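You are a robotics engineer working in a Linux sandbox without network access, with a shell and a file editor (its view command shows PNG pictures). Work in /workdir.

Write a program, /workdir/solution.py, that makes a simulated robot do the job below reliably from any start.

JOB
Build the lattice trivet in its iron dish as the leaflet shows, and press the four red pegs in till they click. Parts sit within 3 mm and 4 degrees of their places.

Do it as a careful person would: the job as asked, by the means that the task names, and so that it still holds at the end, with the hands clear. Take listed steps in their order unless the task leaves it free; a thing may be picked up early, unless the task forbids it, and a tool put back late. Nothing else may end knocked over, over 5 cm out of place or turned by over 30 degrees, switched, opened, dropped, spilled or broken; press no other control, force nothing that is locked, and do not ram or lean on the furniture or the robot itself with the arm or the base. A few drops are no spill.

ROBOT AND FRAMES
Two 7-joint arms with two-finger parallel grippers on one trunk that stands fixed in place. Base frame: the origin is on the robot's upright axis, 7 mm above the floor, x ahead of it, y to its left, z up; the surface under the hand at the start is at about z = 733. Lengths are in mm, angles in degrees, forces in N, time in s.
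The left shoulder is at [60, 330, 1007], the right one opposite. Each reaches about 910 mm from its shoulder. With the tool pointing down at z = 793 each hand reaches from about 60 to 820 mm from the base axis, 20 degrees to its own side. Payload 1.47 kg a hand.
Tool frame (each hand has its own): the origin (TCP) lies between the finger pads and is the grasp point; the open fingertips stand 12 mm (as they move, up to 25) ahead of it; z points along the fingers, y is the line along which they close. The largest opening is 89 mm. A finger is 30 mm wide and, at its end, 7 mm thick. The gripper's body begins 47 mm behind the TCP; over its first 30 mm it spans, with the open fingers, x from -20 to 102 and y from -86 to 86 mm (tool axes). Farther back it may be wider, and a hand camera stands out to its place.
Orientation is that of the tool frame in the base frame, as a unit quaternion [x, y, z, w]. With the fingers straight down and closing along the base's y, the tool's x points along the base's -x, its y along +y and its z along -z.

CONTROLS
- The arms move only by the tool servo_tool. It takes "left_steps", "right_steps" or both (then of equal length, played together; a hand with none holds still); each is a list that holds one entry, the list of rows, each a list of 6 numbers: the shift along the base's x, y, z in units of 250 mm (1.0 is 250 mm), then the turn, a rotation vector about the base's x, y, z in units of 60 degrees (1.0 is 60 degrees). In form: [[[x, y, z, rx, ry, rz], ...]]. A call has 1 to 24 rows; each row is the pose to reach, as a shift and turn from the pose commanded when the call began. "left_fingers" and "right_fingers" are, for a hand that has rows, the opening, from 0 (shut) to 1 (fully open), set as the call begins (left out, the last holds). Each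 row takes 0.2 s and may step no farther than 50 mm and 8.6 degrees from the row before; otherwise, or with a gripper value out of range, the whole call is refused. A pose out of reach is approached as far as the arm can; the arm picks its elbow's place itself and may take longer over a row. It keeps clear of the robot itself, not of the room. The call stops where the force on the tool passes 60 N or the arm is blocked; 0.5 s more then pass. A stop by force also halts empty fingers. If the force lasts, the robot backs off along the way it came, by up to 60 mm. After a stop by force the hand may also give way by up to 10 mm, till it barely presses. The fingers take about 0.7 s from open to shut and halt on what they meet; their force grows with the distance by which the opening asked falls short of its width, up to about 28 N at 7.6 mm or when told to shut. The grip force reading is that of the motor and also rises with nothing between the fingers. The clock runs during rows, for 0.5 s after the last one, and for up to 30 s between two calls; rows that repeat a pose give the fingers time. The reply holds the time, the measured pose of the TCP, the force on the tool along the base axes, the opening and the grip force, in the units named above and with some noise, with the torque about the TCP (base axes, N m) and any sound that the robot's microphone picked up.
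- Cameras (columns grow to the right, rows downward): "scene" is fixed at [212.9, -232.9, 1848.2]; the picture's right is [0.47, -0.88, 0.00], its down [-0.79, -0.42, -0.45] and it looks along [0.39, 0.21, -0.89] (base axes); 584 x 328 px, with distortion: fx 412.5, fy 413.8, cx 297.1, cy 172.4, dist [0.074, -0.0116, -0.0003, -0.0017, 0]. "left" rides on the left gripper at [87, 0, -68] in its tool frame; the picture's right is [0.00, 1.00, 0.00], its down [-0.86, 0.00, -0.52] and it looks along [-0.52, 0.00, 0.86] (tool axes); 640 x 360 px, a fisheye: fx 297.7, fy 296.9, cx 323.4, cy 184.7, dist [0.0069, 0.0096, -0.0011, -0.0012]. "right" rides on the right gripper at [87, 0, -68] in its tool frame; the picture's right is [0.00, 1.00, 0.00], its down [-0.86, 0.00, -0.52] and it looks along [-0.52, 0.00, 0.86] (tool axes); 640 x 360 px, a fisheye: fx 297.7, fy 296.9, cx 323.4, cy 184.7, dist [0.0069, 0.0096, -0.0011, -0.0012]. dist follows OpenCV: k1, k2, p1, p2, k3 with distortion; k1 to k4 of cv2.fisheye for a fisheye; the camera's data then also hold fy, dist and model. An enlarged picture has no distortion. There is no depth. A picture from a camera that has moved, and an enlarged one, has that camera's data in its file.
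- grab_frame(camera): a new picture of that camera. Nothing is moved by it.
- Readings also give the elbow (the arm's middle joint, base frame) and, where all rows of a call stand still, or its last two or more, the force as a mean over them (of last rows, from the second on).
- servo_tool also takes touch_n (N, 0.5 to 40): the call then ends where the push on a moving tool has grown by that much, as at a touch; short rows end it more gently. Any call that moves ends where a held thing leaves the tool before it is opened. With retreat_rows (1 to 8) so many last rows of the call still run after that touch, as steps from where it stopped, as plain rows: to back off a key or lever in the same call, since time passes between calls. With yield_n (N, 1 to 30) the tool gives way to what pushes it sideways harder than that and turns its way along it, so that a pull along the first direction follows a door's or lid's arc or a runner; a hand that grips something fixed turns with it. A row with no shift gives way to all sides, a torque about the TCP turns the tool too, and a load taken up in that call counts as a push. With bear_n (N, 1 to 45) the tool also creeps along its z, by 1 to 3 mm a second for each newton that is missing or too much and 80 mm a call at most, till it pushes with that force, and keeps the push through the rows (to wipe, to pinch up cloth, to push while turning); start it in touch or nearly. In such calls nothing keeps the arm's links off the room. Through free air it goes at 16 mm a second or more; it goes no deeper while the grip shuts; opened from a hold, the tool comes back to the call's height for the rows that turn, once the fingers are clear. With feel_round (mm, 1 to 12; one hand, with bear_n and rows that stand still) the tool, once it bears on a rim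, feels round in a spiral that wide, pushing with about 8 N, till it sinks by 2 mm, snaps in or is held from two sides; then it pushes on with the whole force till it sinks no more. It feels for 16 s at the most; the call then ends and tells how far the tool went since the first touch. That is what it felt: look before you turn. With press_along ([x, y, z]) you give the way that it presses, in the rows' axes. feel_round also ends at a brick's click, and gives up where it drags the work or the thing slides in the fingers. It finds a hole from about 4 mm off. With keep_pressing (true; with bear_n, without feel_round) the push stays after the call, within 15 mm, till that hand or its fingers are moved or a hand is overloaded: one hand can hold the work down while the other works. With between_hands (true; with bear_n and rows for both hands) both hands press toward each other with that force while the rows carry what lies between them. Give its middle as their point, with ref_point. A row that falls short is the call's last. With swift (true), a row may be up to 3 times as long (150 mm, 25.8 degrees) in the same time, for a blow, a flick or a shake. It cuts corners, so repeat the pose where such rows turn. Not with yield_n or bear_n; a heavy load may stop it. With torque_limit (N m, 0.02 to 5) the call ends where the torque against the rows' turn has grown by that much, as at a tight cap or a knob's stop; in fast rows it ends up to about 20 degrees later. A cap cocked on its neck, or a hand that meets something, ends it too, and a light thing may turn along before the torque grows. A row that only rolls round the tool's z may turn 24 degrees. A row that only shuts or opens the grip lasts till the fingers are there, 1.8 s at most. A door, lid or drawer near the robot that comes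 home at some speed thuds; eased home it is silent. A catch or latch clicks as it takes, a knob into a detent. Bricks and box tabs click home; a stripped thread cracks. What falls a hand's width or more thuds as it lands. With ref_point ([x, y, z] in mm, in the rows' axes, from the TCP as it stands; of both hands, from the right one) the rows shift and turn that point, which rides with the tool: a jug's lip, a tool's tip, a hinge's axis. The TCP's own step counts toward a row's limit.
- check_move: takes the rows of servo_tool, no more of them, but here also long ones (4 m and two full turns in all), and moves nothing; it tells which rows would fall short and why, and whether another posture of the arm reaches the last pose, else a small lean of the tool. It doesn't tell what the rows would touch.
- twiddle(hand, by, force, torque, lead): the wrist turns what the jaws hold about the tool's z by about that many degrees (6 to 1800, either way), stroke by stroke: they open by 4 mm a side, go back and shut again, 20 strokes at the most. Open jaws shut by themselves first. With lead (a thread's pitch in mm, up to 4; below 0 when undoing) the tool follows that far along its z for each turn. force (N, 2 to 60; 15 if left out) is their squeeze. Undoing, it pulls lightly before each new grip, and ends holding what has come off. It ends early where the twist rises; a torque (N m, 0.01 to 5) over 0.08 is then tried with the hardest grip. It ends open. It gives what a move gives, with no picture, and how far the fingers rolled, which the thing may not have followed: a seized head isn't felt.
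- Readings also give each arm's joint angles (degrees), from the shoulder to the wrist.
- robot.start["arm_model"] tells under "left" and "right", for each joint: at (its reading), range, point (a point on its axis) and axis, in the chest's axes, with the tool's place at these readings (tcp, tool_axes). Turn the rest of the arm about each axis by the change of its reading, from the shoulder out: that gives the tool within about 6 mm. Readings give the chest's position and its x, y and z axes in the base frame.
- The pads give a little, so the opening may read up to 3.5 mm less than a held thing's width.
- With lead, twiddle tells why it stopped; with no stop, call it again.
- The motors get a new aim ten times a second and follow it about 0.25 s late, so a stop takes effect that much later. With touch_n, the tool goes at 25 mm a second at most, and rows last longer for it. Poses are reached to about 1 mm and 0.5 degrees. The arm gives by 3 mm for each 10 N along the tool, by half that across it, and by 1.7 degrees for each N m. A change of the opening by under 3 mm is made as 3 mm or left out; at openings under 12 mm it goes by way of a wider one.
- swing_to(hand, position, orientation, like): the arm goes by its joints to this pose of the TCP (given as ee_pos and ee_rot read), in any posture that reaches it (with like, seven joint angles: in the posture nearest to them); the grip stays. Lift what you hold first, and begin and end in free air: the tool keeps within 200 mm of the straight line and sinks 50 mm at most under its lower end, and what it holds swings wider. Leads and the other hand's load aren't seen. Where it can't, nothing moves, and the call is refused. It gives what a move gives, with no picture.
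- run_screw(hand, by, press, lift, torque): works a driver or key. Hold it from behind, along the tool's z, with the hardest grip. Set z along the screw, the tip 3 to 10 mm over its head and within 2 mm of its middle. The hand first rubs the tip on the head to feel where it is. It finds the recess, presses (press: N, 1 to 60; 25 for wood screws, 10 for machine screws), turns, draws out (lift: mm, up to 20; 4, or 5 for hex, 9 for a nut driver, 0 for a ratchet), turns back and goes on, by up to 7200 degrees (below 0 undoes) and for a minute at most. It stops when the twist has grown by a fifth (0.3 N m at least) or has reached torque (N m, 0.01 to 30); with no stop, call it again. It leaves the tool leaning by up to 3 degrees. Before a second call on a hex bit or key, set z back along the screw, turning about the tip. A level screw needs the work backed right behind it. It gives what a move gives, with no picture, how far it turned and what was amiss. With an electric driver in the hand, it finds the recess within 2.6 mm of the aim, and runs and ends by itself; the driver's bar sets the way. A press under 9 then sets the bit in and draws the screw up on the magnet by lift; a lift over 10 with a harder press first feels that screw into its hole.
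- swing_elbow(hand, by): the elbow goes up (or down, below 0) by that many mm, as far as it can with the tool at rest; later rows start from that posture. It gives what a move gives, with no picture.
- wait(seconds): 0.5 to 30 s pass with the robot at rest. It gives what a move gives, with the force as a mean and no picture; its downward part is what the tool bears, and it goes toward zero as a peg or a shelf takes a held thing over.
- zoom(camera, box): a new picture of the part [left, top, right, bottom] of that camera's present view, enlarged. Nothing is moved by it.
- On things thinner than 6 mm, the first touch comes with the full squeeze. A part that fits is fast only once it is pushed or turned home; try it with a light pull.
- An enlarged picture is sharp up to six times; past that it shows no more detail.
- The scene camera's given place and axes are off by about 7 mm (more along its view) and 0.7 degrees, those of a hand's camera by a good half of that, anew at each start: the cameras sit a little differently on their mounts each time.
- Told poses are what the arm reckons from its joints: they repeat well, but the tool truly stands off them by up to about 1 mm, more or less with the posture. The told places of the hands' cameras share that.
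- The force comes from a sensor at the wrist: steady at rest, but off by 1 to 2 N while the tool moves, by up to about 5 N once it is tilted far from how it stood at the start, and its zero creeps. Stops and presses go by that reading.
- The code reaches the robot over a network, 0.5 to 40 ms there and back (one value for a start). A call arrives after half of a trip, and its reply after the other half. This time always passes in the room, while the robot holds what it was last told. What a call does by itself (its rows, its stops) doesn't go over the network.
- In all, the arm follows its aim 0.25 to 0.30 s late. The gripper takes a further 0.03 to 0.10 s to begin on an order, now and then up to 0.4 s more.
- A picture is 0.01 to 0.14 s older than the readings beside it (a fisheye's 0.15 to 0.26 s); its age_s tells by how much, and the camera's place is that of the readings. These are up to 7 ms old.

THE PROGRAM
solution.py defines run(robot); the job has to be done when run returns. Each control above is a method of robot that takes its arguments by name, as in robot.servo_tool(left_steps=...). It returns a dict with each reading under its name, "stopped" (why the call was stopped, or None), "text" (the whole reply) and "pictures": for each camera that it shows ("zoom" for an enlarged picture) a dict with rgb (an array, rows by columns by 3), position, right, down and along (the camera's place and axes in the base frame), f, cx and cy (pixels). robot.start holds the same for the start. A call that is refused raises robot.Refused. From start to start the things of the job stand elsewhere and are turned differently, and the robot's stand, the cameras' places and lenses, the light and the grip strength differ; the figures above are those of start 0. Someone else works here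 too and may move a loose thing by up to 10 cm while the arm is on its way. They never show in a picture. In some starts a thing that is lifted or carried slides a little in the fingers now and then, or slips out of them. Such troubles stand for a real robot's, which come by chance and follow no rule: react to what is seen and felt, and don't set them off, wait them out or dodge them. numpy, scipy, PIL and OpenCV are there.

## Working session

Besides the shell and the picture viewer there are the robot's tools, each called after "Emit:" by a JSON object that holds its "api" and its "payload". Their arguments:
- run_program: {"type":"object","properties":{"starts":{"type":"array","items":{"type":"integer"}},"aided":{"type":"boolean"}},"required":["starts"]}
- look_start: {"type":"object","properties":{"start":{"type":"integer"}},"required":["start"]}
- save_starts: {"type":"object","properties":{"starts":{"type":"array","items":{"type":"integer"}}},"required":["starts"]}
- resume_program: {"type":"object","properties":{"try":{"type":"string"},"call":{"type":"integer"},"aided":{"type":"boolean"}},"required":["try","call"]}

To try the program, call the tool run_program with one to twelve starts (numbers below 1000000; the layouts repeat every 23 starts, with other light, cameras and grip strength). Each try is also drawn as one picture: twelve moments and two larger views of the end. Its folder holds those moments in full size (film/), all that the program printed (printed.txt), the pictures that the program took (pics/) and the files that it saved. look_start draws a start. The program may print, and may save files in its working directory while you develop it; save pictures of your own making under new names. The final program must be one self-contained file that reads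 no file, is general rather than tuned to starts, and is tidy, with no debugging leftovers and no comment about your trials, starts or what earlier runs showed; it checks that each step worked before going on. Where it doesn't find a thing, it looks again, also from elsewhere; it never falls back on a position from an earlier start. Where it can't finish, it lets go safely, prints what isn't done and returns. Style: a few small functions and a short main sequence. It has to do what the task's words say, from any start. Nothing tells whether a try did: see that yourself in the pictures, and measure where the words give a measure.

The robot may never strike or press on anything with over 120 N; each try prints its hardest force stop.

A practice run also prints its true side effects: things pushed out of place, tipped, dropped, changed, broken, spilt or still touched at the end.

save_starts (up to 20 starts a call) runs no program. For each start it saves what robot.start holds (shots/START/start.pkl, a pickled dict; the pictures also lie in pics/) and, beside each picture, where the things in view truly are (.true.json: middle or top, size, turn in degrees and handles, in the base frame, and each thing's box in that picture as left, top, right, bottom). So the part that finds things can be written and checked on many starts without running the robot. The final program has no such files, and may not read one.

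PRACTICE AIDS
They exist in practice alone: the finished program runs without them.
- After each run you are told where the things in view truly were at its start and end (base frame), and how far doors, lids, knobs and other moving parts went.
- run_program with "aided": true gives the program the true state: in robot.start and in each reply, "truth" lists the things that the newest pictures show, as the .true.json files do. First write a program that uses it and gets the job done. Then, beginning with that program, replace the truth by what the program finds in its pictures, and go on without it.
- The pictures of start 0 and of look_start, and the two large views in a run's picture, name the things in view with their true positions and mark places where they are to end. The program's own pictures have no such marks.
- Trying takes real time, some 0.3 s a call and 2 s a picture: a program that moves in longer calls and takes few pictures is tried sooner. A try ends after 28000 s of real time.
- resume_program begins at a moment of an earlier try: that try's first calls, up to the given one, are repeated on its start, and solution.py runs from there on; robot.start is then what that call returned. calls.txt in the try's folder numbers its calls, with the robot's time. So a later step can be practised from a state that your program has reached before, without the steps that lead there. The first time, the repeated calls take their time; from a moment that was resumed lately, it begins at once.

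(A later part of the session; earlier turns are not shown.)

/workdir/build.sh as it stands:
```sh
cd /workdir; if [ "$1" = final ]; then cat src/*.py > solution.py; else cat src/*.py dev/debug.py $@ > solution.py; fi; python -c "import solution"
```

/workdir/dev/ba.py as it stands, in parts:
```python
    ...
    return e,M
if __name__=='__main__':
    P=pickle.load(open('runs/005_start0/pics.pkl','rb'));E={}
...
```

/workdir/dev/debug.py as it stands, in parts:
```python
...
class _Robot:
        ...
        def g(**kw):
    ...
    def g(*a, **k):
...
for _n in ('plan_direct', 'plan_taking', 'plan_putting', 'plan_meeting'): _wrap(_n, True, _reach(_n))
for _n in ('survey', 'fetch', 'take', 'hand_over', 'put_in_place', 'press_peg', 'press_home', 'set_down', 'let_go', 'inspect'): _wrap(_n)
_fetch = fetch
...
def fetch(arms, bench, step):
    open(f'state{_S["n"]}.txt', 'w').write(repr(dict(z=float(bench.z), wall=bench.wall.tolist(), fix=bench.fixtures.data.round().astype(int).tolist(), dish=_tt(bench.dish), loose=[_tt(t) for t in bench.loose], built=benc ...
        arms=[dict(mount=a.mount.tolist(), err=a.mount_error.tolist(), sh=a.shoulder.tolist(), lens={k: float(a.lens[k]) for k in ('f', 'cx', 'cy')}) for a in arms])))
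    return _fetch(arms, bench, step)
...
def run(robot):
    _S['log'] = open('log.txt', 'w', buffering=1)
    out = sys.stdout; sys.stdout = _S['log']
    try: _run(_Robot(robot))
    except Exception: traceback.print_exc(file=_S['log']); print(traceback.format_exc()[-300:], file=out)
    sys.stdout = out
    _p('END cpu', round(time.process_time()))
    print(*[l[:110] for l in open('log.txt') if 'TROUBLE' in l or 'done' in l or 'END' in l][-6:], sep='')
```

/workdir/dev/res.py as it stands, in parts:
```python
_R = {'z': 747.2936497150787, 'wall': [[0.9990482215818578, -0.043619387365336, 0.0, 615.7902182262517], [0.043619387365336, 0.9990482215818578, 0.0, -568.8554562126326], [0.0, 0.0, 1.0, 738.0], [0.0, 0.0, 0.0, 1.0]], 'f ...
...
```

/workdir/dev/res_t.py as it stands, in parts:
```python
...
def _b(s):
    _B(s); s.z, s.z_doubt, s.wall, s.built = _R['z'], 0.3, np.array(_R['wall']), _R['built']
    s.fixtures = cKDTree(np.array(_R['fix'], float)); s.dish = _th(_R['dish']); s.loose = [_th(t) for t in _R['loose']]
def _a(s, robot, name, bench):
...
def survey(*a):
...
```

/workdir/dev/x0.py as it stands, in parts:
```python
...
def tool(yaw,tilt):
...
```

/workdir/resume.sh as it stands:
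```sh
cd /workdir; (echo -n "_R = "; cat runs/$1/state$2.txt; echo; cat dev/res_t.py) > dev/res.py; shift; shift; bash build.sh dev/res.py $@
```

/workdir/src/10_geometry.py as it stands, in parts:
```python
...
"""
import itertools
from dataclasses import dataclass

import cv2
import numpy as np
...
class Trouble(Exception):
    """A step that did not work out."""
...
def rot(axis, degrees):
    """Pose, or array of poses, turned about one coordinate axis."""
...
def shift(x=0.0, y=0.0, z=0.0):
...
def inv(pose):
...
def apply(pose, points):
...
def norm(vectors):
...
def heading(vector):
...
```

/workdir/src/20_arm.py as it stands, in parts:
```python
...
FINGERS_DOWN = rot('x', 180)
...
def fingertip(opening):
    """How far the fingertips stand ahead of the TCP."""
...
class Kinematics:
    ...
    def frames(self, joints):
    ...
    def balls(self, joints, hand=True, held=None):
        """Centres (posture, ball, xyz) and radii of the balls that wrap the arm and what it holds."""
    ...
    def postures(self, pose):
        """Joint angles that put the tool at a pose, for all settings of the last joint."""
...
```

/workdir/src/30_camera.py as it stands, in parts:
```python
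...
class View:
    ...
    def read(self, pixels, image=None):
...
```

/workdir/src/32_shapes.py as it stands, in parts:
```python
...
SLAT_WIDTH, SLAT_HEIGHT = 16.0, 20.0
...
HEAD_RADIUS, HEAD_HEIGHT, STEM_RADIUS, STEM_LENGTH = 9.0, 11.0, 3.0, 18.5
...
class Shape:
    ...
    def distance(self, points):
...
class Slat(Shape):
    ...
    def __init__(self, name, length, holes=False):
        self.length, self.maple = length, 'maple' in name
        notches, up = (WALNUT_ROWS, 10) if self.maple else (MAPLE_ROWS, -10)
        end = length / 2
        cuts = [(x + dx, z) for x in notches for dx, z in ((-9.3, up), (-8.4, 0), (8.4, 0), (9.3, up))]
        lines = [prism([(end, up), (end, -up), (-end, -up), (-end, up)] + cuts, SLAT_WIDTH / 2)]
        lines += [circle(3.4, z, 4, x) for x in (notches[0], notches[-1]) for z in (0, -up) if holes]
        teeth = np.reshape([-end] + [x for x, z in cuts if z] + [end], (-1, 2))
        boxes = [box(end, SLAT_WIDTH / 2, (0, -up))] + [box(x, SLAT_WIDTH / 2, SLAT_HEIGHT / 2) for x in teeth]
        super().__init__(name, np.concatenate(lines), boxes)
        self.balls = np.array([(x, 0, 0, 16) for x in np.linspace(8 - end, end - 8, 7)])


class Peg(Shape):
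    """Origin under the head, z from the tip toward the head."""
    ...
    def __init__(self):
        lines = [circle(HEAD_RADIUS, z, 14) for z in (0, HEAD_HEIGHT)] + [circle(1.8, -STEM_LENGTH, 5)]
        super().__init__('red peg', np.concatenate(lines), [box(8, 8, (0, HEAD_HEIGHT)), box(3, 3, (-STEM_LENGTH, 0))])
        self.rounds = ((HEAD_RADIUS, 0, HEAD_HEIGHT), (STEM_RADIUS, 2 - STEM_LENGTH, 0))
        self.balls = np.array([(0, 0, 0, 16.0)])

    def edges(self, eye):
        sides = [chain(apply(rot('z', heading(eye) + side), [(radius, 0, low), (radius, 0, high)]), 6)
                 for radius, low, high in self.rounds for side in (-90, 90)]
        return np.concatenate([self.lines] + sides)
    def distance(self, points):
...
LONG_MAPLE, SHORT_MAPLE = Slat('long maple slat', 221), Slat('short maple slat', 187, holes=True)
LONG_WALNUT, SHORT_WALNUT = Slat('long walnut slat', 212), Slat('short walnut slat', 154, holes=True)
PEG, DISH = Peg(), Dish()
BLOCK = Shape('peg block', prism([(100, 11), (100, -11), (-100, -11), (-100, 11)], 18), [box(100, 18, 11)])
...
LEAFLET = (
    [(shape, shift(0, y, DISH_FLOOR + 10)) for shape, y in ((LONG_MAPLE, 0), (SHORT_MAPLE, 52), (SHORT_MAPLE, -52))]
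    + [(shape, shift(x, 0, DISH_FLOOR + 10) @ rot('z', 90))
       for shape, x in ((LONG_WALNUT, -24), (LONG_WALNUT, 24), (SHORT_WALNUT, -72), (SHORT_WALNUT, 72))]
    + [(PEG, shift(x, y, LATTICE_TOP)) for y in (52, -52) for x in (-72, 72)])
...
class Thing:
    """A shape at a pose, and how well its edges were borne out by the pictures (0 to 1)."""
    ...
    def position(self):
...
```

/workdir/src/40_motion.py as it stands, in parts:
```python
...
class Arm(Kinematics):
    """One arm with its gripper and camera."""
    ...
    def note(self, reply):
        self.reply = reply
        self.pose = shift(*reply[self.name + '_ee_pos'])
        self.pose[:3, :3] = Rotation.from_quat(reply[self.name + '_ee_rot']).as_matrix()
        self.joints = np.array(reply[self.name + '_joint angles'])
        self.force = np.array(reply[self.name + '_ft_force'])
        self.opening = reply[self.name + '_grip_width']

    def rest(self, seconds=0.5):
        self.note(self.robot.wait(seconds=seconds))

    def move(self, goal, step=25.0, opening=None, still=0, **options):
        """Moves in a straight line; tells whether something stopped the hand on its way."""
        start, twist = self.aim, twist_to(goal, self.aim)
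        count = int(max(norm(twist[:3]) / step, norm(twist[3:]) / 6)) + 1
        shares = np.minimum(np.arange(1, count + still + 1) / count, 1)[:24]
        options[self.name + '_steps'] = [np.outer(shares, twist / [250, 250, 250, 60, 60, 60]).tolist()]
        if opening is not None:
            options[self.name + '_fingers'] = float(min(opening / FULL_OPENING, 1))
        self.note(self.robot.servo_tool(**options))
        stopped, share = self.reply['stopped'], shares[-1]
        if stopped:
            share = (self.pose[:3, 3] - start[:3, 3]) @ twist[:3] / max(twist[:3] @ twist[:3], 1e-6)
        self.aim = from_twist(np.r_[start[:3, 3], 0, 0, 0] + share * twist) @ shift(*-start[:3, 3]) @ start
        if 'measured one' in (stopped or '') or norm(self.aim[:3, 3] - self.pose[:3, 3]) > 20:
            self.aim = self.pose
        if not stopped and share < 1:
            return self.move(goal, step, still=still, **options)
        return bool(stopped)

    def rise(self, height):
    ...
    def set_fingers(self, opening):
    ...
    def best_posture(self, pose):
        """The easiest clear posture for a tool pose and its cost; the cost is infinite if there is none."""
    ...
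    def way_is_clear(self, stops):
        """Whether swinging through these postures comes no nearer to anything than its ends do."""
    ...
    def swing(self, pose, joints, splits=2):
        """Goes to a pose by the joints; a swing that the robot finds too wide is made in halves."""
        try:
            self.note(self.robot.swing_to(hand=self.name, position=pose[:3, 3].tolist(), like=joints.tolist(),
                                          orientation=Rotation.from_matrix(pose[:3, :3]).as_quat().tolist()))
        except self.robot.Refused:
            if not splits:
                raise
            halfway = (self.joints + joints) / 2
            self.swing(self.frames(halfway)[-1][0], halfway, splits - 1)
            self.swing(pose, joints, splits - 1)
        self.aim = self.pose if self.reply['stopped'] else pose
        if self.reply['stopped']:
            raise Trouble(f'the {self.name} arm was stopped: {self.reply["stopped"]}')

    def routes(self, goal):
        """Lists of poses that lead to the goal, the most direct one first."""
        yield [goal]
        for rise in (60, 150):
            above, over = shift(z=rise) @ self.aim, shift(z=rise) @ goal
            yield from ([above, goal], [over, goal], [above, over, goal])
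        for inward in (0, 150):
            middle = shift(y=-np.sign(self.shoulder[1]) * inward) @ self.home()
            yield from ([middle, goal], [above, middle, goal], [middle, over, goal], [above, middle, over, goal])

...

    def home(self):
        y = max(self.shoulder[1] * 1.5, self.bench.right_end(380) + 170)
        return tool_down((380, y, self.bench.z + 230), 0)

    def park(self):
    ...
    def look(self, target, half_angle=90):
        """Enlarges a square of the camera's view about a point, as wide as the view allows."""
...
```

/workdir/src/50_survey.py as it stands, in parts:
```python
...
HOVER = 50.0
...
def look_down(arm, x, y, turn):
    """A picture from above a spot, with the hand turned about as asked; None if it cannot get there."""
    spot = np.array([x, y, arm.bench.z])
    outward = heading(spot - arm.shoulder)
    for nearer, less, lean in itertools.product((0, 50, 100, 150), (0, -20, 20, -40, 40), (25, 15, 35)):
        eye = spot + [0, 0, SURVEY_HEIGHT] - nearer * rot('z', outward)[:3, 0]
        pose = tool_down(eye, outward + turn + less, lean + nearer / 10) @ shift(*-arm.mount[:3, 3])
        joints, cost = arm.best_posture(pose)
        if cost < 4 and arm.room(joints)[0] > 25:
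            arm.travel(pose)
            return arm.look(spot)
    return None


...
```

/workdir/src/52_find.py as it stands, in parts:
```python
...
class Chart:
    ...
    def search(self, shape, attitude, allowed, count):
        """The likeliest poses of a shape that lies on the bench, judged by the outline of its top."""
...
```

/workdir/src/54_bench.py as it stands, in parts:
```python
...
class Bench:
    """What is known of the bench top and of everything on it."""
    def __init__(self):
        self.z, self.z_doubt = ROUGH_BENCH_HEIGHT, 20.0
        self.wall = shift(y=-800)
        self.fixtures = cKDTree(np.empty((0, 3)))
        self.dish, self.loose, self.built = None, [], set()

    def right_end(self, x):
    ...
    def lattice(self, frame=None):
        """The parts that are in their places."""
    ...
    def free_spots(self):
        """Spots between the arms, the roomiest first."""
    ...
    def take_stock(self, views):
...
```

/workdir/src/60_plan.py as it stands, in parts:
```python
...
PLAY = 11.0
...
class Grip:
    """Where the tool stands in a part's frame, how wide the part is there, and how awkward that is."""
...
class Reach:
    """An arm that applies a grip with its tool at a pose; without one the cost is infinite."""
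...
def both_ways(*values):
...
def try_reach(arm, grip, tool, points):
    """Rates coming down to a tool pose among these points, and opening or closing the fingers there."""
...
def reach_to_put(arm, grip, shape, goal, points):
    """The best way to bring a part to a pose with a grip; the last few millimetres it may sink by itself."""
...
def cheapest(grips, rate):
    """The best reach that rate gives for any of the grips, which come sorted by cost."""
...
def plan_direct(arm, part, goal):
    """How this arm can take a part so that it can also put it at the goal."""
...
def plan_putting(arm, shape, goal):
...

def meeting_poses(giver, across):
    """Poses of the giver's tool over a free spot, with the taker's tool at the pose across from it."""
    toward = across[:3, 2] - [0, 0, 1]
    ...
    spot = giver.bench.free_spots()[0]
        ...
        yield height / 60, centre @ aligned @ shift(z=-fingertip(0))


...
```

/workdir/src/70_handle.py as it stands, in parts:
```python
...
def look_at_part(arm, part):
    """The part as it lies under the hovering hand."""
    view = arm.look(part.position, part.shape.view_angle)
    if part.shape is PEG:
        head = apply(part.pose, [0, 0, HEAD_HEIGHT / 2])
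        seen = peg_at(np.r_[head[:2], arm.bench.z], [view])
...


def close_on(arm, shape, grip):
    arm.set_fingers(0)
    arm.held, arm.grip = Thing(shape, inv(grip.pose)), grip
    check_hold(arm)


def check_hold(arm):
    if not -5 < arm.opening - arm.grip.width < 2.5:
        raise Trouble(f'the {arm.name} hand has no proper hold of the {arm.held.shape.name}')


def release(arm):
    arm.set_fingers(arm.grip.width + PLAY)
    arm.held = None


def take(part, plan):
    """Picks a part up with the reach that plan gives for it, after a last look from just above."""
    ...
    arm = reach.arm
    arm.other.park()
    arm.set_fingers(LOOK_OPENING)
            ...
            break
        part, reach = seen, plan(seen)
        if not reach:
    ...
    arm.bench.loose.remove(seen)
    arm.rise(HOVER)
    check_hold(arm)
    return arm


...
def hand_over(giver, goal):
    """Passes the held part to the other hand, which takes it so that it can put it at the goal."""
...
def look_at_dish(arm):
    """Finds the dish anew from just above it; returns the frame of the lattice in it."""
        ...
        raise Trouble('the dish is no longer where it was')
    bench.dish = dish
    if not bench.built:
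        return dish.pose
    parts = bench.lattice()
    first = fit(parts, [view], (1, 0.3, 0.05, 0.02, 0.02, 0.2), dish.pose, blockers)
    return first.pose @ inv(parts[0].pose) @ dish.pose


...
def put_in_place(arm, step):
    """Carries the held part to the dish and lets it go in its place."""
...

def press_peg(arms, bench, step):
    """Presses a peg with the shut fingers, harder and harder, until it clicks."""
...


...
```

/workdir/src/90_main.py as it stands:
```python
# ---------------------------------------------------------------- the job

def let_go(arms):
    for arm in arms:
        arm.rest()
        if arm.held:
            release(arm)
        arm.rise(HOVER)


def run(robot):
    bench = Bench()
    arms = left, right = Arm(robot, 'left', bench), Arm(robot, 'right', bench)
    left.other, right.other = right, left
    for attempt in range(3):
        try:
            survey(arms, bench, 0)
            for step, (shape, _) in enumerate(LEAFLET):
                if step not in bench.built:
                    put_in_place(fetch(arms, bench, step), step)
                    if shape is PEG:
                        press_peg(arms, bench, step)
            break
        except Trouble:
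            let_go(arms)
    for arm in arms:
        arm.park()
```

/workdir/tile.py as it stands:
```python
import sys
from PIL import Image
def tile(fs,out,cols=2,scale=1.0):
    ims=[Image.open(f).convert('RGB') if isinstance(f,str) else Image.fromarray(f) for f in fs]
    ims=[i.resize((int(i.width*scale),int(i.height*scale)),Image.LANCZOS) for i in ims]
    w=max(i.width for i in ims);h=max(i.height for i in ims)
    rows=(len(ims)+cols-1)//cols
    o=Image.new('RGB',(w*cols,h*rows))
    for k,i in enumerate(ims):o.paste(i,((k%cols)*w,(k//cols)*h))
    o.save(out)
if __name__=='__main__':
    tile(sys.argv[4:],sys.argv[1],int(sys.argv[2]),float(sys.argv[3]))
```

```bash
cd /workdir && python - <<'E'
def sub(p, a, b):
    s=open(p).read(); assert a in s, (p,a); open(p,'w').write(s.replace(a,b))
def between(p, a, b, new):
    s=open(p).read(); i=s.index(a); j=s.index(b,i) if b else len(s); open(p,'w').write(s[:i]+new+s[j:])
open('dev/ed.py','w').write('''def sub(p, a, b):
    p='/workdir/'+p; s=open(p).read(); assert a in s, (p,a); open(p,'w').write(s.replace(a,b))
def between(p, a, b, new):
    p='/workdir/'+p; s=open(p).read(); i=s.index(a); j=s.index(b,i) if b else len(s); open(p,'w').write(s[:i]+new+s[j:])
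''')
p='src/40_motion.py'
sub(p,'''        self.opening = reply[self.name + '_grip_width']
''','''        self.opening = reply[self.name + '_grip_width']
        if self.held and self.opening < self.grip.width / 2:
            lost, self.held, self.aim = self.held, None, self.pose
            raise Trouble(f'the {lost.shape.name} slipped out of the {self.name} hand')
''')
sub(p,"self.pose[:3, 3]) > 20:","self.pose[:3, 3]) > 45:")
between(p,"    def routes(self, goal):","    def home(self):",'''    def stops_between(self, goal, joints, bow):
        """Postures on a line to the goal that bows out by a vector."""
        count = max(int(abs(joints - self.joints).max() / 45) + 1, 2 + (norm(bow) > 45))
        for share in np.arange(1, count) / count:
            between = self.joints + share * (joints - self.joints)
            pose = self.frames(between)[-1][0]
            pose[:3, 3] = (1 - share) * self.aim[:3, 3] + share * goal[:3, 3] + bow * np.sin(np.pi * share)
            yield min(self.postures(pose), key=lambda q: norm(q - between), default=between)

    def routes(self, goal, joints):
        """Lists of postures by which to reach the goal, the lowest and most direct first."""
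        yield []
        homeward = (self.home() - (self.aim + goal) / 2)[:2, 3]
        for up, share in itertools.product((15, 50, 110, 180), (0, 0.3, 0.6, 1)):
            yield list(self.stops_between(goal, joints, np.r_[share * homeward, up]))

    def travel(self, goal):
        """Goes to a pose in free air by a way that is clear of everything known."""
        joints, cost = self.best_posture(goal)
        for route in self.routes(goal, joints) if cost < np.inf else ():
            if self.way_is_clear(route + [joints]):
                for stop in route:
                    self.swing(self.frames(stop)[-1][0], stop)
                return self.swing(goal, joints)
        raise Trouble(f'the {self.name} arm has no clear way to {goal[:3, 3].round()}')

''')
sub(p,'''        except self.robot.Refused:
            if not splits:
                raise
''','''        except self.robot.Refused as refusal:
            if not splits:
                raise Trouble(f'the {self.name} arm cannot swing: {refusal}') from refusal
''')

p='src/32_shapes.py'
sub(p,'''        self.balls = np.array([(x, 0, 0, 16) for x in np.linspace(8 - end, end - 8, 7)])
''','''        self.balls = np.array([(x, 0, 0, 16) for x in np.linspace(8 - end, end - 8, 7)])
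        self.top = SLAT_HEIGHT / 2
        self.rests = [shift(z=(SLAT_WIDTH if roll % 180 else SLAT_HEIGHT) / 2) @ rot('x', roll) for roll in (0, 90, 180, 270)]
''')
sub(p,'''        self.balls = np.array([(0, 0, 0, 16.0)])
''','''        self.balls = np.array([(0, 0, 0, 16.0)])
        self.top = HEAD_HEIGHT
        self.rests = [shift(z=HEAD_HEIGHT) @ rot('x', 180), shift(-HEAD_HEIGHT / 2, 0, HEAD_RADIUS) @ rot('y', 90),
                      shift(z=STEM_LENGTH)]
''')

p='src/60_plan.py'
sub(p,'''def meeting_poses(giver, across):''','''def plan_setting_down(arm):
    """How the held part can be laid on a free spot between the arms."""
    shape, points, best = arm.held.shape, arm.bench.points(), Reach()
    surroundings = cKDTree(points[:, :2])
    for spot, turn, rest in itertools.product(arm.bench.free_spots()[:40:8], rot('z', np.arange(0, 360, 30)), shape.rests):
        pose = shift(*spot) @ turn @ rest
        room = surroundings.query(apply(pose, shape.points)[:, :2])[0].min()
        if room > 8:
            reach = try_reach(arm, arm.grip, shift(z=3) @ pose @ arm.grip.pose, points)
            reach.cost += 200 / room
            best = min(best, reach)
    return best


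def plan_pressing(arm, part):
    """How the shut fingertips can be set on the middle of a part's top."""
    tips = [Grip(shift(z=part.shape.top) @ FINGERS_DOWN @ rot('y', lean) @ shift(np.sign(lean) * 15, 0, -fingertip(0)),
                 0, abs(lean) / 10) for lean in both_ways(0, 10, 20, 30, 45)]
    points = arm.bench.points()
    return cheapest(tips, lambda tip: reach_to_put(arm, tip, part.shape, part.pose, points))


def meeting_poses(giver, across):''')

p='src/70_handle.py'
between(p,"def close_on(","def release(",'''def close_on(arm, shape, grip):
    arm.set_fingers(0)
    if not -4 < arm.opening - grip.width < 2.5:
        arm.set_fingers(max(arm.opening, grip.width) + PLAY)
        raise Trouble(f'the {arm.name} hand got no proper hold of the {shape.name}')
    arm.held, arm.grip = Thing(shape, inv(grip.pose)), grip


''')
sub(p,'''    arm.set_fingers(arm.grip.width + PLAY)
    arm.held = None
''','''    arm.held = None
    arm.set_fingers(arm.grip.width + PLAY)
''')
sub(p,'''    arm.rise(HOVER)
    check_hold(arm)
''','''    arm.rise(HOVER)
''')
sub(p,'''view_angle)
    check_hold(arm)
''','''view_angle)
''')
sub(p,'''    bench.dish = dish
''','''    bench.dish = Thing(DISH, shift(*dish.position[:2], bench.z) @ rot('z', heading(dish.pose[:3, 0])))
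''')
sub(p,"    parts = bench.lattice()\n","    parts = bench.lattice(dish.pose)\n")
between(p,"def press_peg(",None,'''def set_down(arm):
    """Lays the held part on a free spot, or else on whatever is under it."""
    reach = plan_setting_down(arm)
    if reach:
        arm.travel(shift(z=HOVER) @ reach.tool)
    arm.move(shift(z=arm.bench.z - arm.load().points()[:, 2].min() - 2) @ arm.aim, step=3, touch_n=3)
    arm.bench.loose.append(arm.load())
    release(arm)
    arm.rise(HOVER)


def push(arm, limit):
    """Pushes down harder and harder, giving way to side loads; tells whether something clicked."""
    unloaded = arm.force
    for _ in range(30):
        load = arm.force - unloaded
        if load[2] > limit:
            break
        arm.move(shift(*0.2 * load[:2], -2) @ arm.aim, still=1)
        if re.search('heard.*(snap|click)', arm.reply['text']):
            return True
    return False


def press_home(arms, bench, step):
    """Presses a part down with the shut fingers: a slat must then lie at its height, and a peg must click."""
    shape, place = LEAFLET[step]
    reach = min(plan_pressing(arm, Thing(shape, bench.dish.pose @ place)) for arm in arms)
    if not reach:
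        raise Trouble(f'no hand can press on the {shape.name}')
    arm, on_top = reach.arm, inv(bench.dish.pose) @ shift(z=-3) @ reach.tool
    arm.other.park()
    arm.travel(shift(z=HOVER) @ reach.tool)
    arm.set_fingers(0)
    home = look_at_dish(arm) @ on_top
    arm.move(shift(z=30) @ home, touch_n=4)
    arm.move(shift(z=-5) @ home, step=3, touch_n=3)
    clicked = arm.pose[2, 3] > home[2, 3] - 3 and push(arm, 50 if shape is PEG else 5)
    proud = arm.pose[2, 3] - home[2, 3]
    arm.move(arm.pose, step=4)
    arm.rise(HOVER)
    print('PRESS', step, clicked, proud)
    if not clicked and abs(proud) > 2.5 and not (shape is PEG and 0 < proud < STEM_LENGTH):
        bench.built.remove(step)
        raise Trouble(f'the {shape.name} is not in its place')
    if shape is PEG and not clicked:
        raise Trouble('a peg did not click')
    bench.pressed.add(step)


def fetch(arms, bench, step):
    """Gets the part for a step into a hand that can put it in its place; returns that arm."""
    shape, goal = LEAFLET[step][0], bench.dish.pose @ LEAFLET[step][1]
    for _ in range(3):
        choices = [(arm, part) for arm in arms for part in bench.loose if part.shape is shape]
        if not choices:
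            raise Trouble(f'no {shape.name} is to be seen')
        if arm := take_easiest(choices, lambda arm, part: plan_direct(arm, part, goal)):
            return arm
        givers = [arm for arm in arms if plan_putting(arm.other, shape, goal)]
        if arm := take_easiest([choice for choice in choices if choice[0] in givers], plan_taking):
            return hand_over(arm, goal)
        if arm := take_easiest(choices, plan_taking):
            set_down(arm)
    raise Trouble(f'no hand can bring a {shape.name} to its place')


''')
between(p,"def take(part, plan):","    arm.other.park()",'''def take_easiest(choices, plan):
    """Picks up the part, with the arm, for which plan finds the easiest reach; returns that arm if there is one."""
    reach, part = min(((plan(arm, part), part) for arm, part in choices), key=lambda c: c[0], default=(Reach(), None))
    return take(reach.arm, part, reach, plan) if reach else None


def take(arm, part, reach, plan):
    """Picks a part up after a last look from just above it, and plans anew if it lies otherwise than thought."""
''')
sub(p,"plan(seen)","plan(arm, seen)")
sub('src/10_geometry.py',"import itertools\n","import itertools\nimport re\nfrom contextlib import suppress\n")
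sub('src/54_bench.py',"self.dish, self.loose, self.built = None, [], set()","self.dish, self.loose = None, []\n        self.built, self.pressed = set(), set()")
sub('src/50_survey.py','''            arm.travel(pose)
            return arm.look(spot)
''','''            with suppress(Trouble):
                arm.travel(pose)
                return arm.look(spot)
''')
open('src/90_main.py','w').write('''# ---------------------------------------------------------------- the job

PATIENCE = 5


def free_hands(arms):
    """Brings both hands clear of the work and of each other, with nothing in them."""
    for arm in sorted(arms, key=lambda arm: bool(arm.held)):
        with suppress(Trouble):
            arm.rest()
        if norm(arm.pose[:3, 3] - arm.other.pose[:3, 3]) < 90:
            arm.move(arm.aim @ shift(z=-HOVER), step=10)
        elif arm.pose[2, 3] < arm.bench.z + 90:
            arm.rise(HOVER)
        if arm.held:
            set_down(arm)
        arm.park()


def build(arms, bench):
    """Does the leaflet's steps that are still to do, in their order."""
    for step in range(len(LEAFLET)):
        if step not in bench.built:
            put_in_place(fetch(arms, bench, step), step)
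        if step not in bench.pressed:
            press_home(arms, bench, step)


def run(robot):
    bench = Bench()
    arms = left, right = Arm(robot, 'left', bench), Arm(robot, 'right', bench)
    left.other, right.other = right, left
    setbacks = []
    while len(bench.pressed) < len(LEAFLET) and setbacks.count(len(bench.pressed)) < PATIENCE:
        try:
            if setbacks:
                free_hands(arms)
            survey(arms, bench, offset=(0, 30, -30)[len(setbacks) % 3])
            build(arms, bench)
        except Trouble as trouble:
            print(f'Setback: {trouble}.')
            setbacks.append(len(bench.pressed))
    with suppress(Trouble):
        free_hands(arms)
    undone = [shape.name for step, (shape, _) in enumerate(LEAFLET) if step not in bench.pressed]
    print(f'Not done: {", ".join(undone)}.' if undone else 'Done: the lattice is built and all four pegs have clicked.')


''')
sub('dev/debug.py',"'let_go', 'inspect'","'free_hands', 'inspect'")
sub('dev/debug.py',"built=bench.built,\n","built=bench.built, pressed=bench.pressed,\n")
sub('dev/debug.py',"'done' in l or","'one:' in l or")
sub('dev/res_t.py',"    s.fixtures =","    s.pressed = _R.get('pressed', set(s.built)); s.fixtures =")
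E
bash build.sh; cat dev/t_c.py dev/off.py dev/par.sh
```

```text
exec(open('/workdir/dev/off.py').read())
class Rb:
    class Refused(Exception):pass
ims=[]
for s in map(int,sys.argv[2:]):
    views,T,z,wall=load(s);rb=Rb();rb.start=pickle.load(open(f'shots/{s}/start.pkl','rb'))
    b=Bench();b.wall=wall;L,R=Arm(rb,'left',b),Arm(rb,'right',b);L.other,R.other=R,L
    def swing(a,pose,q):
        a.aim=a.pose=pose;a.joints=q
        if len(sys.argv)==3:print(a.name,pose[:3,3].round(),q.round(),a.room(q))
    def look(a,t):
        c=a.pose@a.mount
        return View(dict(rgb=views[0].rgb,f=464,cx=320,cy=320,position=c[:3,3],right=c[:3,0],down=c[:3,1],along=c[:3,2]),a.name,a.mount,np.eye(4),0)
    Arm.swing,Arm.look,Arm.set_fingers=swing,look,lambda a,o:0
    V=sweep(R,0)+sweep(L,0)
    fl=grid((240,1020),(-800,600),3,z);n=sum(v.sample(fl)[1]*1 for v in V)
    im=cv2.applyColorMap((n*36).clip(0,255).astype(np.uint8),cv2.COLORMAP_JET)[...,::-1].copy();im[apply(inv(wall),fl)[...,1]<0]=0
    for v in V: cv2.circle(im,(int((v.pose[1,3]+800)/3),int((v.pose[0,3]-240)/3)),3,(255,255,255),-1)
    for t in T: cv2.circle(im,(int((t['centre'][1]+800)/3),int((t['centre'][0]-240)/3)),2,(0,0,0),-1)
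    ims.append(im[::-1,::-1]);print(s,len(V),end='; ')
tile(ims,sys.argv[1],3)
import sys,glob,pickle,time,os
sys.path.insert(0,'/workdir')
for _f in sorted(glob.glob('/workdir/src/*.py')): exec(compile(open(_f).read(),_f,'exec'))
from tile import tile
from PIL import Image
np.set_printoptions(precision=2,suppress=True,linewidth=170)
def mkview(d):
    v=View.__new__(View);v.__dict__.update(d);v.tone=np.log(v.rgb.astype(np.float32)+12);return v
def load(s,cal=True):
    d=pickle.load(open(f'/workdir/runs/008_start{s}/survey.pkl','rb'))
    views=[mkview(v) for v in d['views']]
    T=[]
    for t in d['truth']:
        if not any(o['name']==t['name'] and o['centre']==t['centre'] for o in T): T.append(t)
    z=[t for t in T if 'slat' in t['name']][0]['foot_top_z'][0]
    if cal:
        c=pickle.load(open(f'/workdir/runs/008_start{s}/cal.pkl','rb'));z=c['z']
        for v,p in zip(views,c['poses']):v.pose=p;v.mask_hand(2)
    return views,T,z,d['wall']

def draw(view,things,blockers=(),scale=1):
    im=cv2.resize(view.rgb,None,fx=scale,fy=scale).copy()
    for t in things:
        for a,b in ((view.project(visible_edges([t],view,blockers))+.5)*scale-.5)*16:
            cv2.line(im,tuple(map(int,a)),tuple(map(int,b)),(0,255,255),1,cv2.LINE_AA,4)
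    return im
def err(t,T):
    c=[o for o in T if o['name'].endswith(t.shape.name)]
    if not c: return None
    p=apply(t.pose,[0,0,-3.75]) if t.shape is PEG else t.position
    o=min(c,key=lambda o:norm(np.array(o['centre'][:2])-p[:2]))
    return np.r_[p[:2]-o['centre'][:2],(heading(t.pose[:3,0])-o['yaw']+90)%180-90].round(1)
export OMP_NUM_THREADS=1; python $1 pics/a.png 0 1 2 3 4 5 > /tmp/a.txt 2>&1 & python $1 pics/b.png 6 7 8 9 10 11 > /tmp/b.txt 2>&1; wait; cat /tmp/a.txt /tmp/b.txt; python tile.py pics/o.png 1 ${2:-1} pics/a.png pics/b.png
```

```bash
cd /workdir && cat > dev/t_p.py <<'E'
exec(open('/workdir/dev/off.py').read())
class Rb:
    class Refused(Exception):pass
SH={x.name: x for x in (LONG_MAPLE, SHORT_MAPLE, LONG_WALNUT, SHORT_WALNUT, PEG, DISH, BLOCK)}
def bench_of(s):
    f=f'/workdir/runs/008_start{s}/bench.pkl'
    if not os.path.exists(f):
        views,T,z,wall=load(s);b=Bench();b.z=z;b.wall=wall;b.take_stock(views)
        pickle.dump((z,wall,b.fixtures.data,b.dish.pose,[(t.shape.name,t.pose) for t in b.loose]),open(f,'wb'))
    b=Bench();b.z,b.wall,fx,d,l=pickle.load(open(f,'rb'));b.fixtures=cKDTree(fx);b.dish=Thing(DISH,d);b.loose=[Thing(SH[n],p) for n,p in l];return b
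LOG=[]
def swing(a,pose,q,splits=0):
    path=a.frames(np.linspace(a.joints,q,12))[-1][:,:3,3]
    a.hi=max(a.hi,path[:,2].max()-a.bench.z); a.n+=1; a.xmin=min(a.xmin,path[:,0].min())
    a.aim=a.pose=pose;a.joints=q
def move(a,goal,step=0,opening=None,still=0,**k):
    q=a.postures(goal)
    if not len(q): LOG.append('NOIK')
    else:
        n=q[norm(q-a.joints).argmin()]
        if abs(n-a.joints).max()>35: LOG.append(f'JUMP{abs(n-a.joints).max():.0f}')
        a.joints=n
    a.aim=a.pose=goal;return False
_tr=Arm.travel
def travel(a,g):
    a.hi=a.n=0;a.xmin=1e9;_tr(a,g)
    if a.held:LOG.append(f'{a.name[0]}~{a.n}^{a.hi:.0f}'+(f'x{a.xmin:.0f}' if a.xmin<340 else ''))
Arm.swing,Arm.move,Arm.travel,Arm.look,Arm.rest=swing,move,travel,lambda *a:None,lambda *a:None
look_at_part=lambda a,p:p
look_in_hand=lambda a:0
look_at_dish=lambda a:a.bench.dish.pose
def close_on(a,s,g):a.held,a.grip=Thing(s,inv(g.pose)),g
_take=take
def take(arm,part,reach,plan):
    LOG.append(f'take {arm.name[0]} {part.position[:2].round()} c{reach.cost:.1f} lean{np.degrees(np.arccos(-reach.tool[2,2])):.0f} x{reach.grip.pose[0,3]:.0f}');return _take(arm,part,reach,plan)
_pm=plan_meeting
def plan_meeting(g,goal):
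    t=time.time();r=_pm(g,goal);LOG.append(f'meet c{r.cost:.1f} {time.time()-t:.0f}s'+(f' {r.tool[:3,3].round()} lean{np.degrees(np.arccos(-r.grip.pose[2,2])):.0f}' if r else ''));return r
_sd=set_down
def set_down(a):LOG.append('setdown');_sd(a);a.bench.loose[-1].pose[2,3]+=2
def press_home(arms,bench,step):
    shape,place=LEAFLET[step];r=min(plan_pressing(arm, Thing(shape, bench.dish.pose @ place)) for arm in arms);LOG.append(f'press c{r.cost:.1f}')
    r.arm.other.park();r.arm.travel(shift(z=HOVER)@r.tool);bench.pressed.add(step)
def setup(s):
    global fit
    fit=_fit;b=bench_of(s);fit=lambda t,*a,**k:t[0]
    rb=Rb();rb.start=pickle.load(open(f'/workdir/shots/{s}/start.pkl','rb'))
    arms=L,R=Arm(rb,'left',b),Arm(rb,'right',b);L.other,R.other=R,L;L.park();R.park()
    return b,arms
_fit=fit
def do(b,arms,step,s):
    LOG.clear();t=time.time()
    try:put_in_place(fetch(arms,b,step),step);press_home(arms,b,step)
    except Trouble as e:
        LOG.append(f'TROUBLE {e}');b.built.add(step)
        for a in arms:a.held=None;a.aim=a.pose=a.home();a.joints=a.best_posture(a.aim)[0]
    print(s,step,*LOG,f'{time.time()-t:.0f}s',flush=True)
if __name__=='__main__' and 't_p' in sys.argv[0]:
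  for s in map(int,sys.argv[2:]):
    b,arms=setup(s)
    for step in range(11):do(b,arms,step,s)
E
timeout 570 bash dev/par.sh dev/t_p.py 2>&1 | head -150
```

```text
(no output)
```

```bash
cd /workdir && cat /tmp/a.txt /tmp/b.txt | cut -c1-170; ps aux | grep t_p | head -3
```

```text
Traceback (most recent call last):
  File "/workdir/dev/t_p.py", line 60, in <module>
    b,arms=setup(s)
           ~~~~~^^^
  File "/workdir/dev/t_p.py", line 48, in setup
    arms=L,R=Arm(rb,'left',b),Arm(rb,'right',b);L.other,R.other=R,L;L.park();R.park()
                                                                             ~~~~~~^^
  File "/workdir/src/40_motion.py", line 133, in park
    self.travel(self.home())
    ~~~~~~~~~~~^^^^^^^^^^^^^
  File "/workdir/dev/t_p.py", line 26, in travel
    a.hi=a.n=0;a.xmin=1e9;_tr(a,g)
                          ~~~^^^^^
  File "/workdir/src/40_motion.py", line 125, in travel
    raise Trouble(f'the {self.name} arm has no clear way to {goal[:3, 3].round()}')
Trouble: the right arm has no clear way to [ 380. -313.  963.]
6 0 take l [659. 202.] c2.6 lean10 x-29 l~1^94 press c2.0 1s
6 1 take r [551. 173.] c0.1 lean0 x0 r~1^92 press c2.0 0s
6 2 take r [487. 262.] c2.0 lean0 x-26 r~1^91 press c2.0 0s
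6 3 take r [ 542. -406.] c3.3 lean0 x26 r~1^92 press c2.0 3s
6 4 take r [ 774. -434.] c4.2 lean0 x26 r~1^91 press c2.0 2s
6 5 take r [ 355. -284.] c3.0 lean0 x26 r~1^113 press c2.0 2s
6 6 take r [ 632. -390.] c3.1 lean0 x26 r~1^91 press c2.0 2s
6 7 take l [586. 214.] c0.0 lean0 x0 meet c5.9 10s [414.   8. 850.] lean45 l~2^120 r~2^122 press c2.0 23s
6 8 take l [698. 319.] c0.0 lean0 x0 meet c5.8 10s [414.   8. 850.] lean45 l~2^119 r~3^121 press c2.0 21s
6 9 take l [877.  90.] c1.2 lean45 x-6 meet c4.5 9s [407.  12. 848.] lean10 l~3^122 r~2^136 press c2.0 15s
6 10 take l [772.  46.] c1.5 lean20 x4 meet c5.8 10s [405.  14. 895.] lean20 l~4^163 r~3^155 press c2.1 14s
7 0 take l [623. 177.] c0.9 lean0 x0 l~1^92 press c2.0 0s
7 1 take l [545. 322.] c0.0 lean0 x0 l~1^94 press c2.0 3s
7 2 take r [461. 195.] c0.1 lean0 x0 r~1^91 press c2.0 0s
7 3 take r [ 531. -419.] c3.6 lean0 x26 r~1^92 press c2.0 3s
7 4 take r [ 715. -446.] c4.5 lean0 x26 r~1^91 press c2.0 3s
7 5 take r [ 399. -211.] c3.0 lean0 x-26 r~1^99 press c2.0 2s
7 6 take r [ 434. -390.] c3.2 lean0 x26 r~1^104 press c2.0 1s
7 7 take l [530.  64.] c0.0 lean0 x0 meet c11.7 8s [ 409. -211.  861.] lean65 l~2^123 TROUBLE the right arm has no clear way to [ 559. -179.  845.] 21s
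7 8 take r [373.   1.] c0.0 lean0 x0 meet c5.9 9s [405. -12. 856.] lean45 r~2^119 l~2^122 press c2.0 20s
7 9 take r [517. 166.] c0.0 lean0 x0 meet c5.9 5s [405. -12. 856.] lean45 r~3^123 l~3^121 press c2.0 12s
7 10 take l [737. 179.] c0.0 lean0 x0 meet c5.9 10s [405.  32. 856.] lean45 l~3^123 r~2^122 press c2.0 14s
8 0 take l [636. 267.] c0.2 lean0 x0 l~1^91 press c2.0 1s
8 1 take l [452. 255.] c0.1 lean0 x0 l~1^100 press c2.0 0s
8 2 take l [583. 246.] c1.0 lean10 x-3 l~1^98 press c3.2 0s
8 3 take r [ 570. -308.] c3.2 lean0 x26 r~1^93 press c2.0 3s
8 4 take r [ 811. -320.] c6.5 lean30 x21 r~3^110 press c2.0 3s
8 5 take l [ 450. -262.] c3.4 lean0 x-26 TROUBLE the left arm has no clear way to [ 435. -241.  814.] 2s
8 6 take l [ 450. -262.] c3.0 lean0 x-26 TROUBLE the left arm has no clear way to [ 435. -241.  814.] 3s
8 7 take r [507. -99.] c0.0 lean0 x0 meet c5.9 9s [395. -32. 851.] lean45 r~3^125 JUMP68 l~3^121 press c2.0 24s
8 8 take l [757. 388.] c0.0 lean0 x0 meet c5.9 9s [395.  12. 851.] lean45 l~3^134 JUMP72 r~3^121 press c2.0 21s
8 9 take l [807. 364.] c0.3 lean10 x-3 meet c5.8 10s [407.  12. 850.] lean45 l~2^120 r~3^123 press c2.0 17s
8 10 take l [739. 190.] c1.1 lean20 x-4 meet c5.7 8s [392.  12. 847.] lean10 l~4^127 r~2^128 press c2.0 13s
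9 0 take l [612. 236.] c0.2 lean0 x0 l~1^91 press c2.0 1s
9 1 take l [548. 254.] c0.1 lean0 x0 l~1^92 press c2.0 1s
9 2 take r [429. 220.] c0.2 lean0 x0 r~1^91 press c2.0 0s
9 3 take r [ 494. -346.] c3.4 lean0 x26 r~1^95 press c2.0 3s
9 4 take r [ 715. -355.] c3.7 lean0 x26 r~2^101 press c2.0 3s
9 5 take l [ 391. -270.] c3.0 lean0 x-26 TROUBLE the left arm has no clear way to [ 393. -245.  824.] 2s
9 6 take l [ 391. -270.] c3.0 lean0 x26 TROUBLE the left arm has no clear way to [ 389. -296.  824.] 2s
9 7 take l [743. 341.] c0.0 lean0 x0 meet c5.8 15s [400. 134. 903.] lean0 l~3^161 r~3^167 press c2.0 35s
9 8 take r [491. -10.] c0.2 lean0 x0 meet c5.8 13s [402.  26. 903.] lean10 r~3^161 l~3^161 press c2.0 28s
9 9 take l [785. 295.] c0.3 lean10 x-3 meet c5.7 12s [407.  72. 860.] lean45 l~2^120 r~3^123 press c2.0 21s
9 10 take l [765. 184.] c0.3 lean10 x-3 meet c5.7 12s [407.  72. 860.] lean45 l~2^120 r~3^123 press c2.0 17s
10 0 take r [386.  92.] c0.1 lean0 x0 r~1^91 press c2.0 0s
10 1 take r [ 462. -108.] c0.2 lean0 x0 r~1^91 press c2.0 0s
10 2 take r [644. 113.] c0.9 lean10 x-3 r~1^93 press c2.1 0s
10 3 take r [ 711. -478.] c3.4 lean0 x26 r~1^91 press c2.0 2s
10 4 take r [ 383. -476.] c4.4 lean0 x26 JUMP65 r~1^133 press c2.0 1s
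10 5 take r [ 408. -310.] c3.1 lean0 x26 r~1^103 press c2.0 1s
10 6 take r [ 614. -503.] c3.1 lean0 x-26 r~1^91 press c2.0 1s
10 7 take r [474.  62.] c0.0 lean0 x0 meet c5.6 7s [405. -32. 865.] lean45 r~3^122 l~2^122 press c2.0 19s
10 8 take l [685.  25.] c0.0 lean0 x0 meet c5.6 10s [405.  12. 865.] lean45 l~3^125 r~3^121 press c2.0 21s
10 9 take l [851.  85.] c0.8 lean30 x-5 meet c4.7 10s [404.  13. 861.] lean0 l~3^121 r~2^129 press c2.0 17s
10 10 take l [775.  37.] c1.7 lean20 x4 meet c5.8 11s [405.  14. 906.] lean10 l~3^163 r~3^169 press c2.0 14s
11 0 take l [644. 172.] c1.0 lean10 x-3 l~1^94 press c2.0 0s
11 1 take r [393.  95.] c0.1 lean0 x0 r~1^91 press c2.0 0s
11 2 take r [539. 167.] c0.1 lean0 x0 r~1^91 press c2.0 0s
11 3 take r [ 706. -425.] c3.0 lean0 x26 r~2^101 press c2.0 2s
11 4 take r [ 426. -287.] c3.2 lean0 x26 r~1^107 press c2.0 0s
11 5 take r [ 583. -379.] c3.1 lean0 x26 r~1^91 press c2.0 3s
11 6 take r [ 507. -462.] c4.0 lean0 x-26 r~1^91 press c2.0 2s
11 7 take l [608.  98.] c0.0 lean0 x0 meet c6.0 10s [405.  12. 862.] lean45 l~3^122 r~3^121 press c2.0 24s
agent     3435  0.0  0.0   4320  2672 ?        S    04:21   0:00 grep t_p
```

```bash
cd /workdir && cat > /tmp/d.py <<'E'
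exec(open('/workdir/dev/t_p.py').read())
s=0
b=bench_of(s);rb=Rb();rb.start=pickle.load(open(f'/workdir/shots/{s}/start.pkl','rb'))
arms=L,R=Arm(rb,'left',b),Arm(rb,'right',b);L.other,R.other=R,L;L.park()
g=R.home();q,c=R.best_posture(g);print(R.joints,q,c,b.right_end(0),b.right_end(380))
Q=R.postures(g);ce,ra=R.balls(Q,hand=False);print((b.distance(ce)-ra).min(1).max())
for r in R.routes(g,q):
    st=r+[q];path=np.vstack([np.linspace(a,b_,6) for a,b_ in zip([R.joints]+st,st)]);print(R.room(path).round())
E
OMP_NUM_THREADS=1 python /tmp/d.py
```

```text
[  65.8   -9.   -44.6  121.7   -7.    64.9 -155.5] [ -2.77 -29.52   5.14 144.94   2.8   64.51   0.5 ] 0.02044775205439553 -516.343653439975 -483.09796130012387
114.35309867559727
[27. 13. 10. 17. 37. 68.]
[27. 22. 19. 16. 13. 12. 12. 11. 10. 10. 11. 12. 12. 14. 17. 21. 25. 30. 30. 36. 43. 51. 59. 68.]
[27. 20. 14.  9.  5.  2.  2.  1.  1.  2.  4.  7.  7. 11. 15. 19. 24. 30. 30. 37. 44. 52. 59. 68.]
[ 27.  17.   9.   2.  -4.  -8.  -8.  -9. -10.  -9.  -8.  -6.  -6.   0.   7.  14.  22.  30.  30.  37.  45.  52.  60.  68.]
[ 27.  13.   2.  -8. -16. -21. -21. -20. -19. -15. -11.  -5.  -5.   1.   7.  14.  20.  27.  27.  36.  44.  52.  60.  68.]
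[27. 21. 16. 11.  7.  4.  4.  3.  2.  2.  3.  5.  5.  9. 13. 18. 24. 31. 31. 37. 44. 52. 59. 68.]
[27. 18. 11.  4. -1. -6. -6. -7. -6. -5. -3. -0. -0.  5. 10. 17. 23. 31. 31. 38. 45. 52. 60. 68.]
[27. 17.  8.  1. -4. -8. -8. -9. -9. -9. -7. -5. -5.  2.  8. 15. 23. 31. 31. 38. 46. 53. 60. 68.]
[ 27.  13.   1.  -8. -16. -21. -21. -21. -21. -19. -16. -13. -13.  -5.   3.  11.  20.  28.  28.  37.  45.  53.  60.  68.]
[27. 21. 16. 12.  8.  5.  5.  4.  4.  5.  6.  8.  8. 11. 15. 20. 26. 33. 33. 39. 46. 53. 60. 68.]
[27. 18. 11.  5. -1. -5. -5. -5. -4. -3. -0.  3.  3.  8. 13. 19. 25. 33. 33. 39. 46. 53. 60. 68.]
[ 27.  16.   6.  -2.  -9. -15. -15. -14. -13. -10.  -6.  -1.  -1.   3.   7.  12.  18.  24.  24.  33.  41.  50.  59.  68.]
[ 27.  13.   2.  -8. -15. -20. -20. -20. -19. -17. -14. -10. -10.  -2.   5.  13.  21.  30.  30.  38.  46.  54.  61.  68.]
[27. 22. 17. 14. 11.  8.  8.  8.  9. 10. 12. 14. 14. 15. 16. 19. 22. 26. 26. 33. 41. 49. 58. 68.]
[27. 19. 13.  7.  2. -2. -2. -1.  1.  3.  6.  9.  9. 11. 13. 17. 21. 26. 26. 34. 42. 50. 59. 68.]
[ 27.  17.   8.  -0.  -7. -12. -12. -10.  -8.  -5.  -1.   4.   4.   7.  11.  15.  20.  26.  26.  34.  42.  51.  59.  68.]
[ 27.  14.   3.  -5. -12. -17. -17. -16. -14. -12.  -9.  -5.  -5.  -0.   5.  10.  16.  23.  23.  32.  41.  51.  59.  68.]
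```

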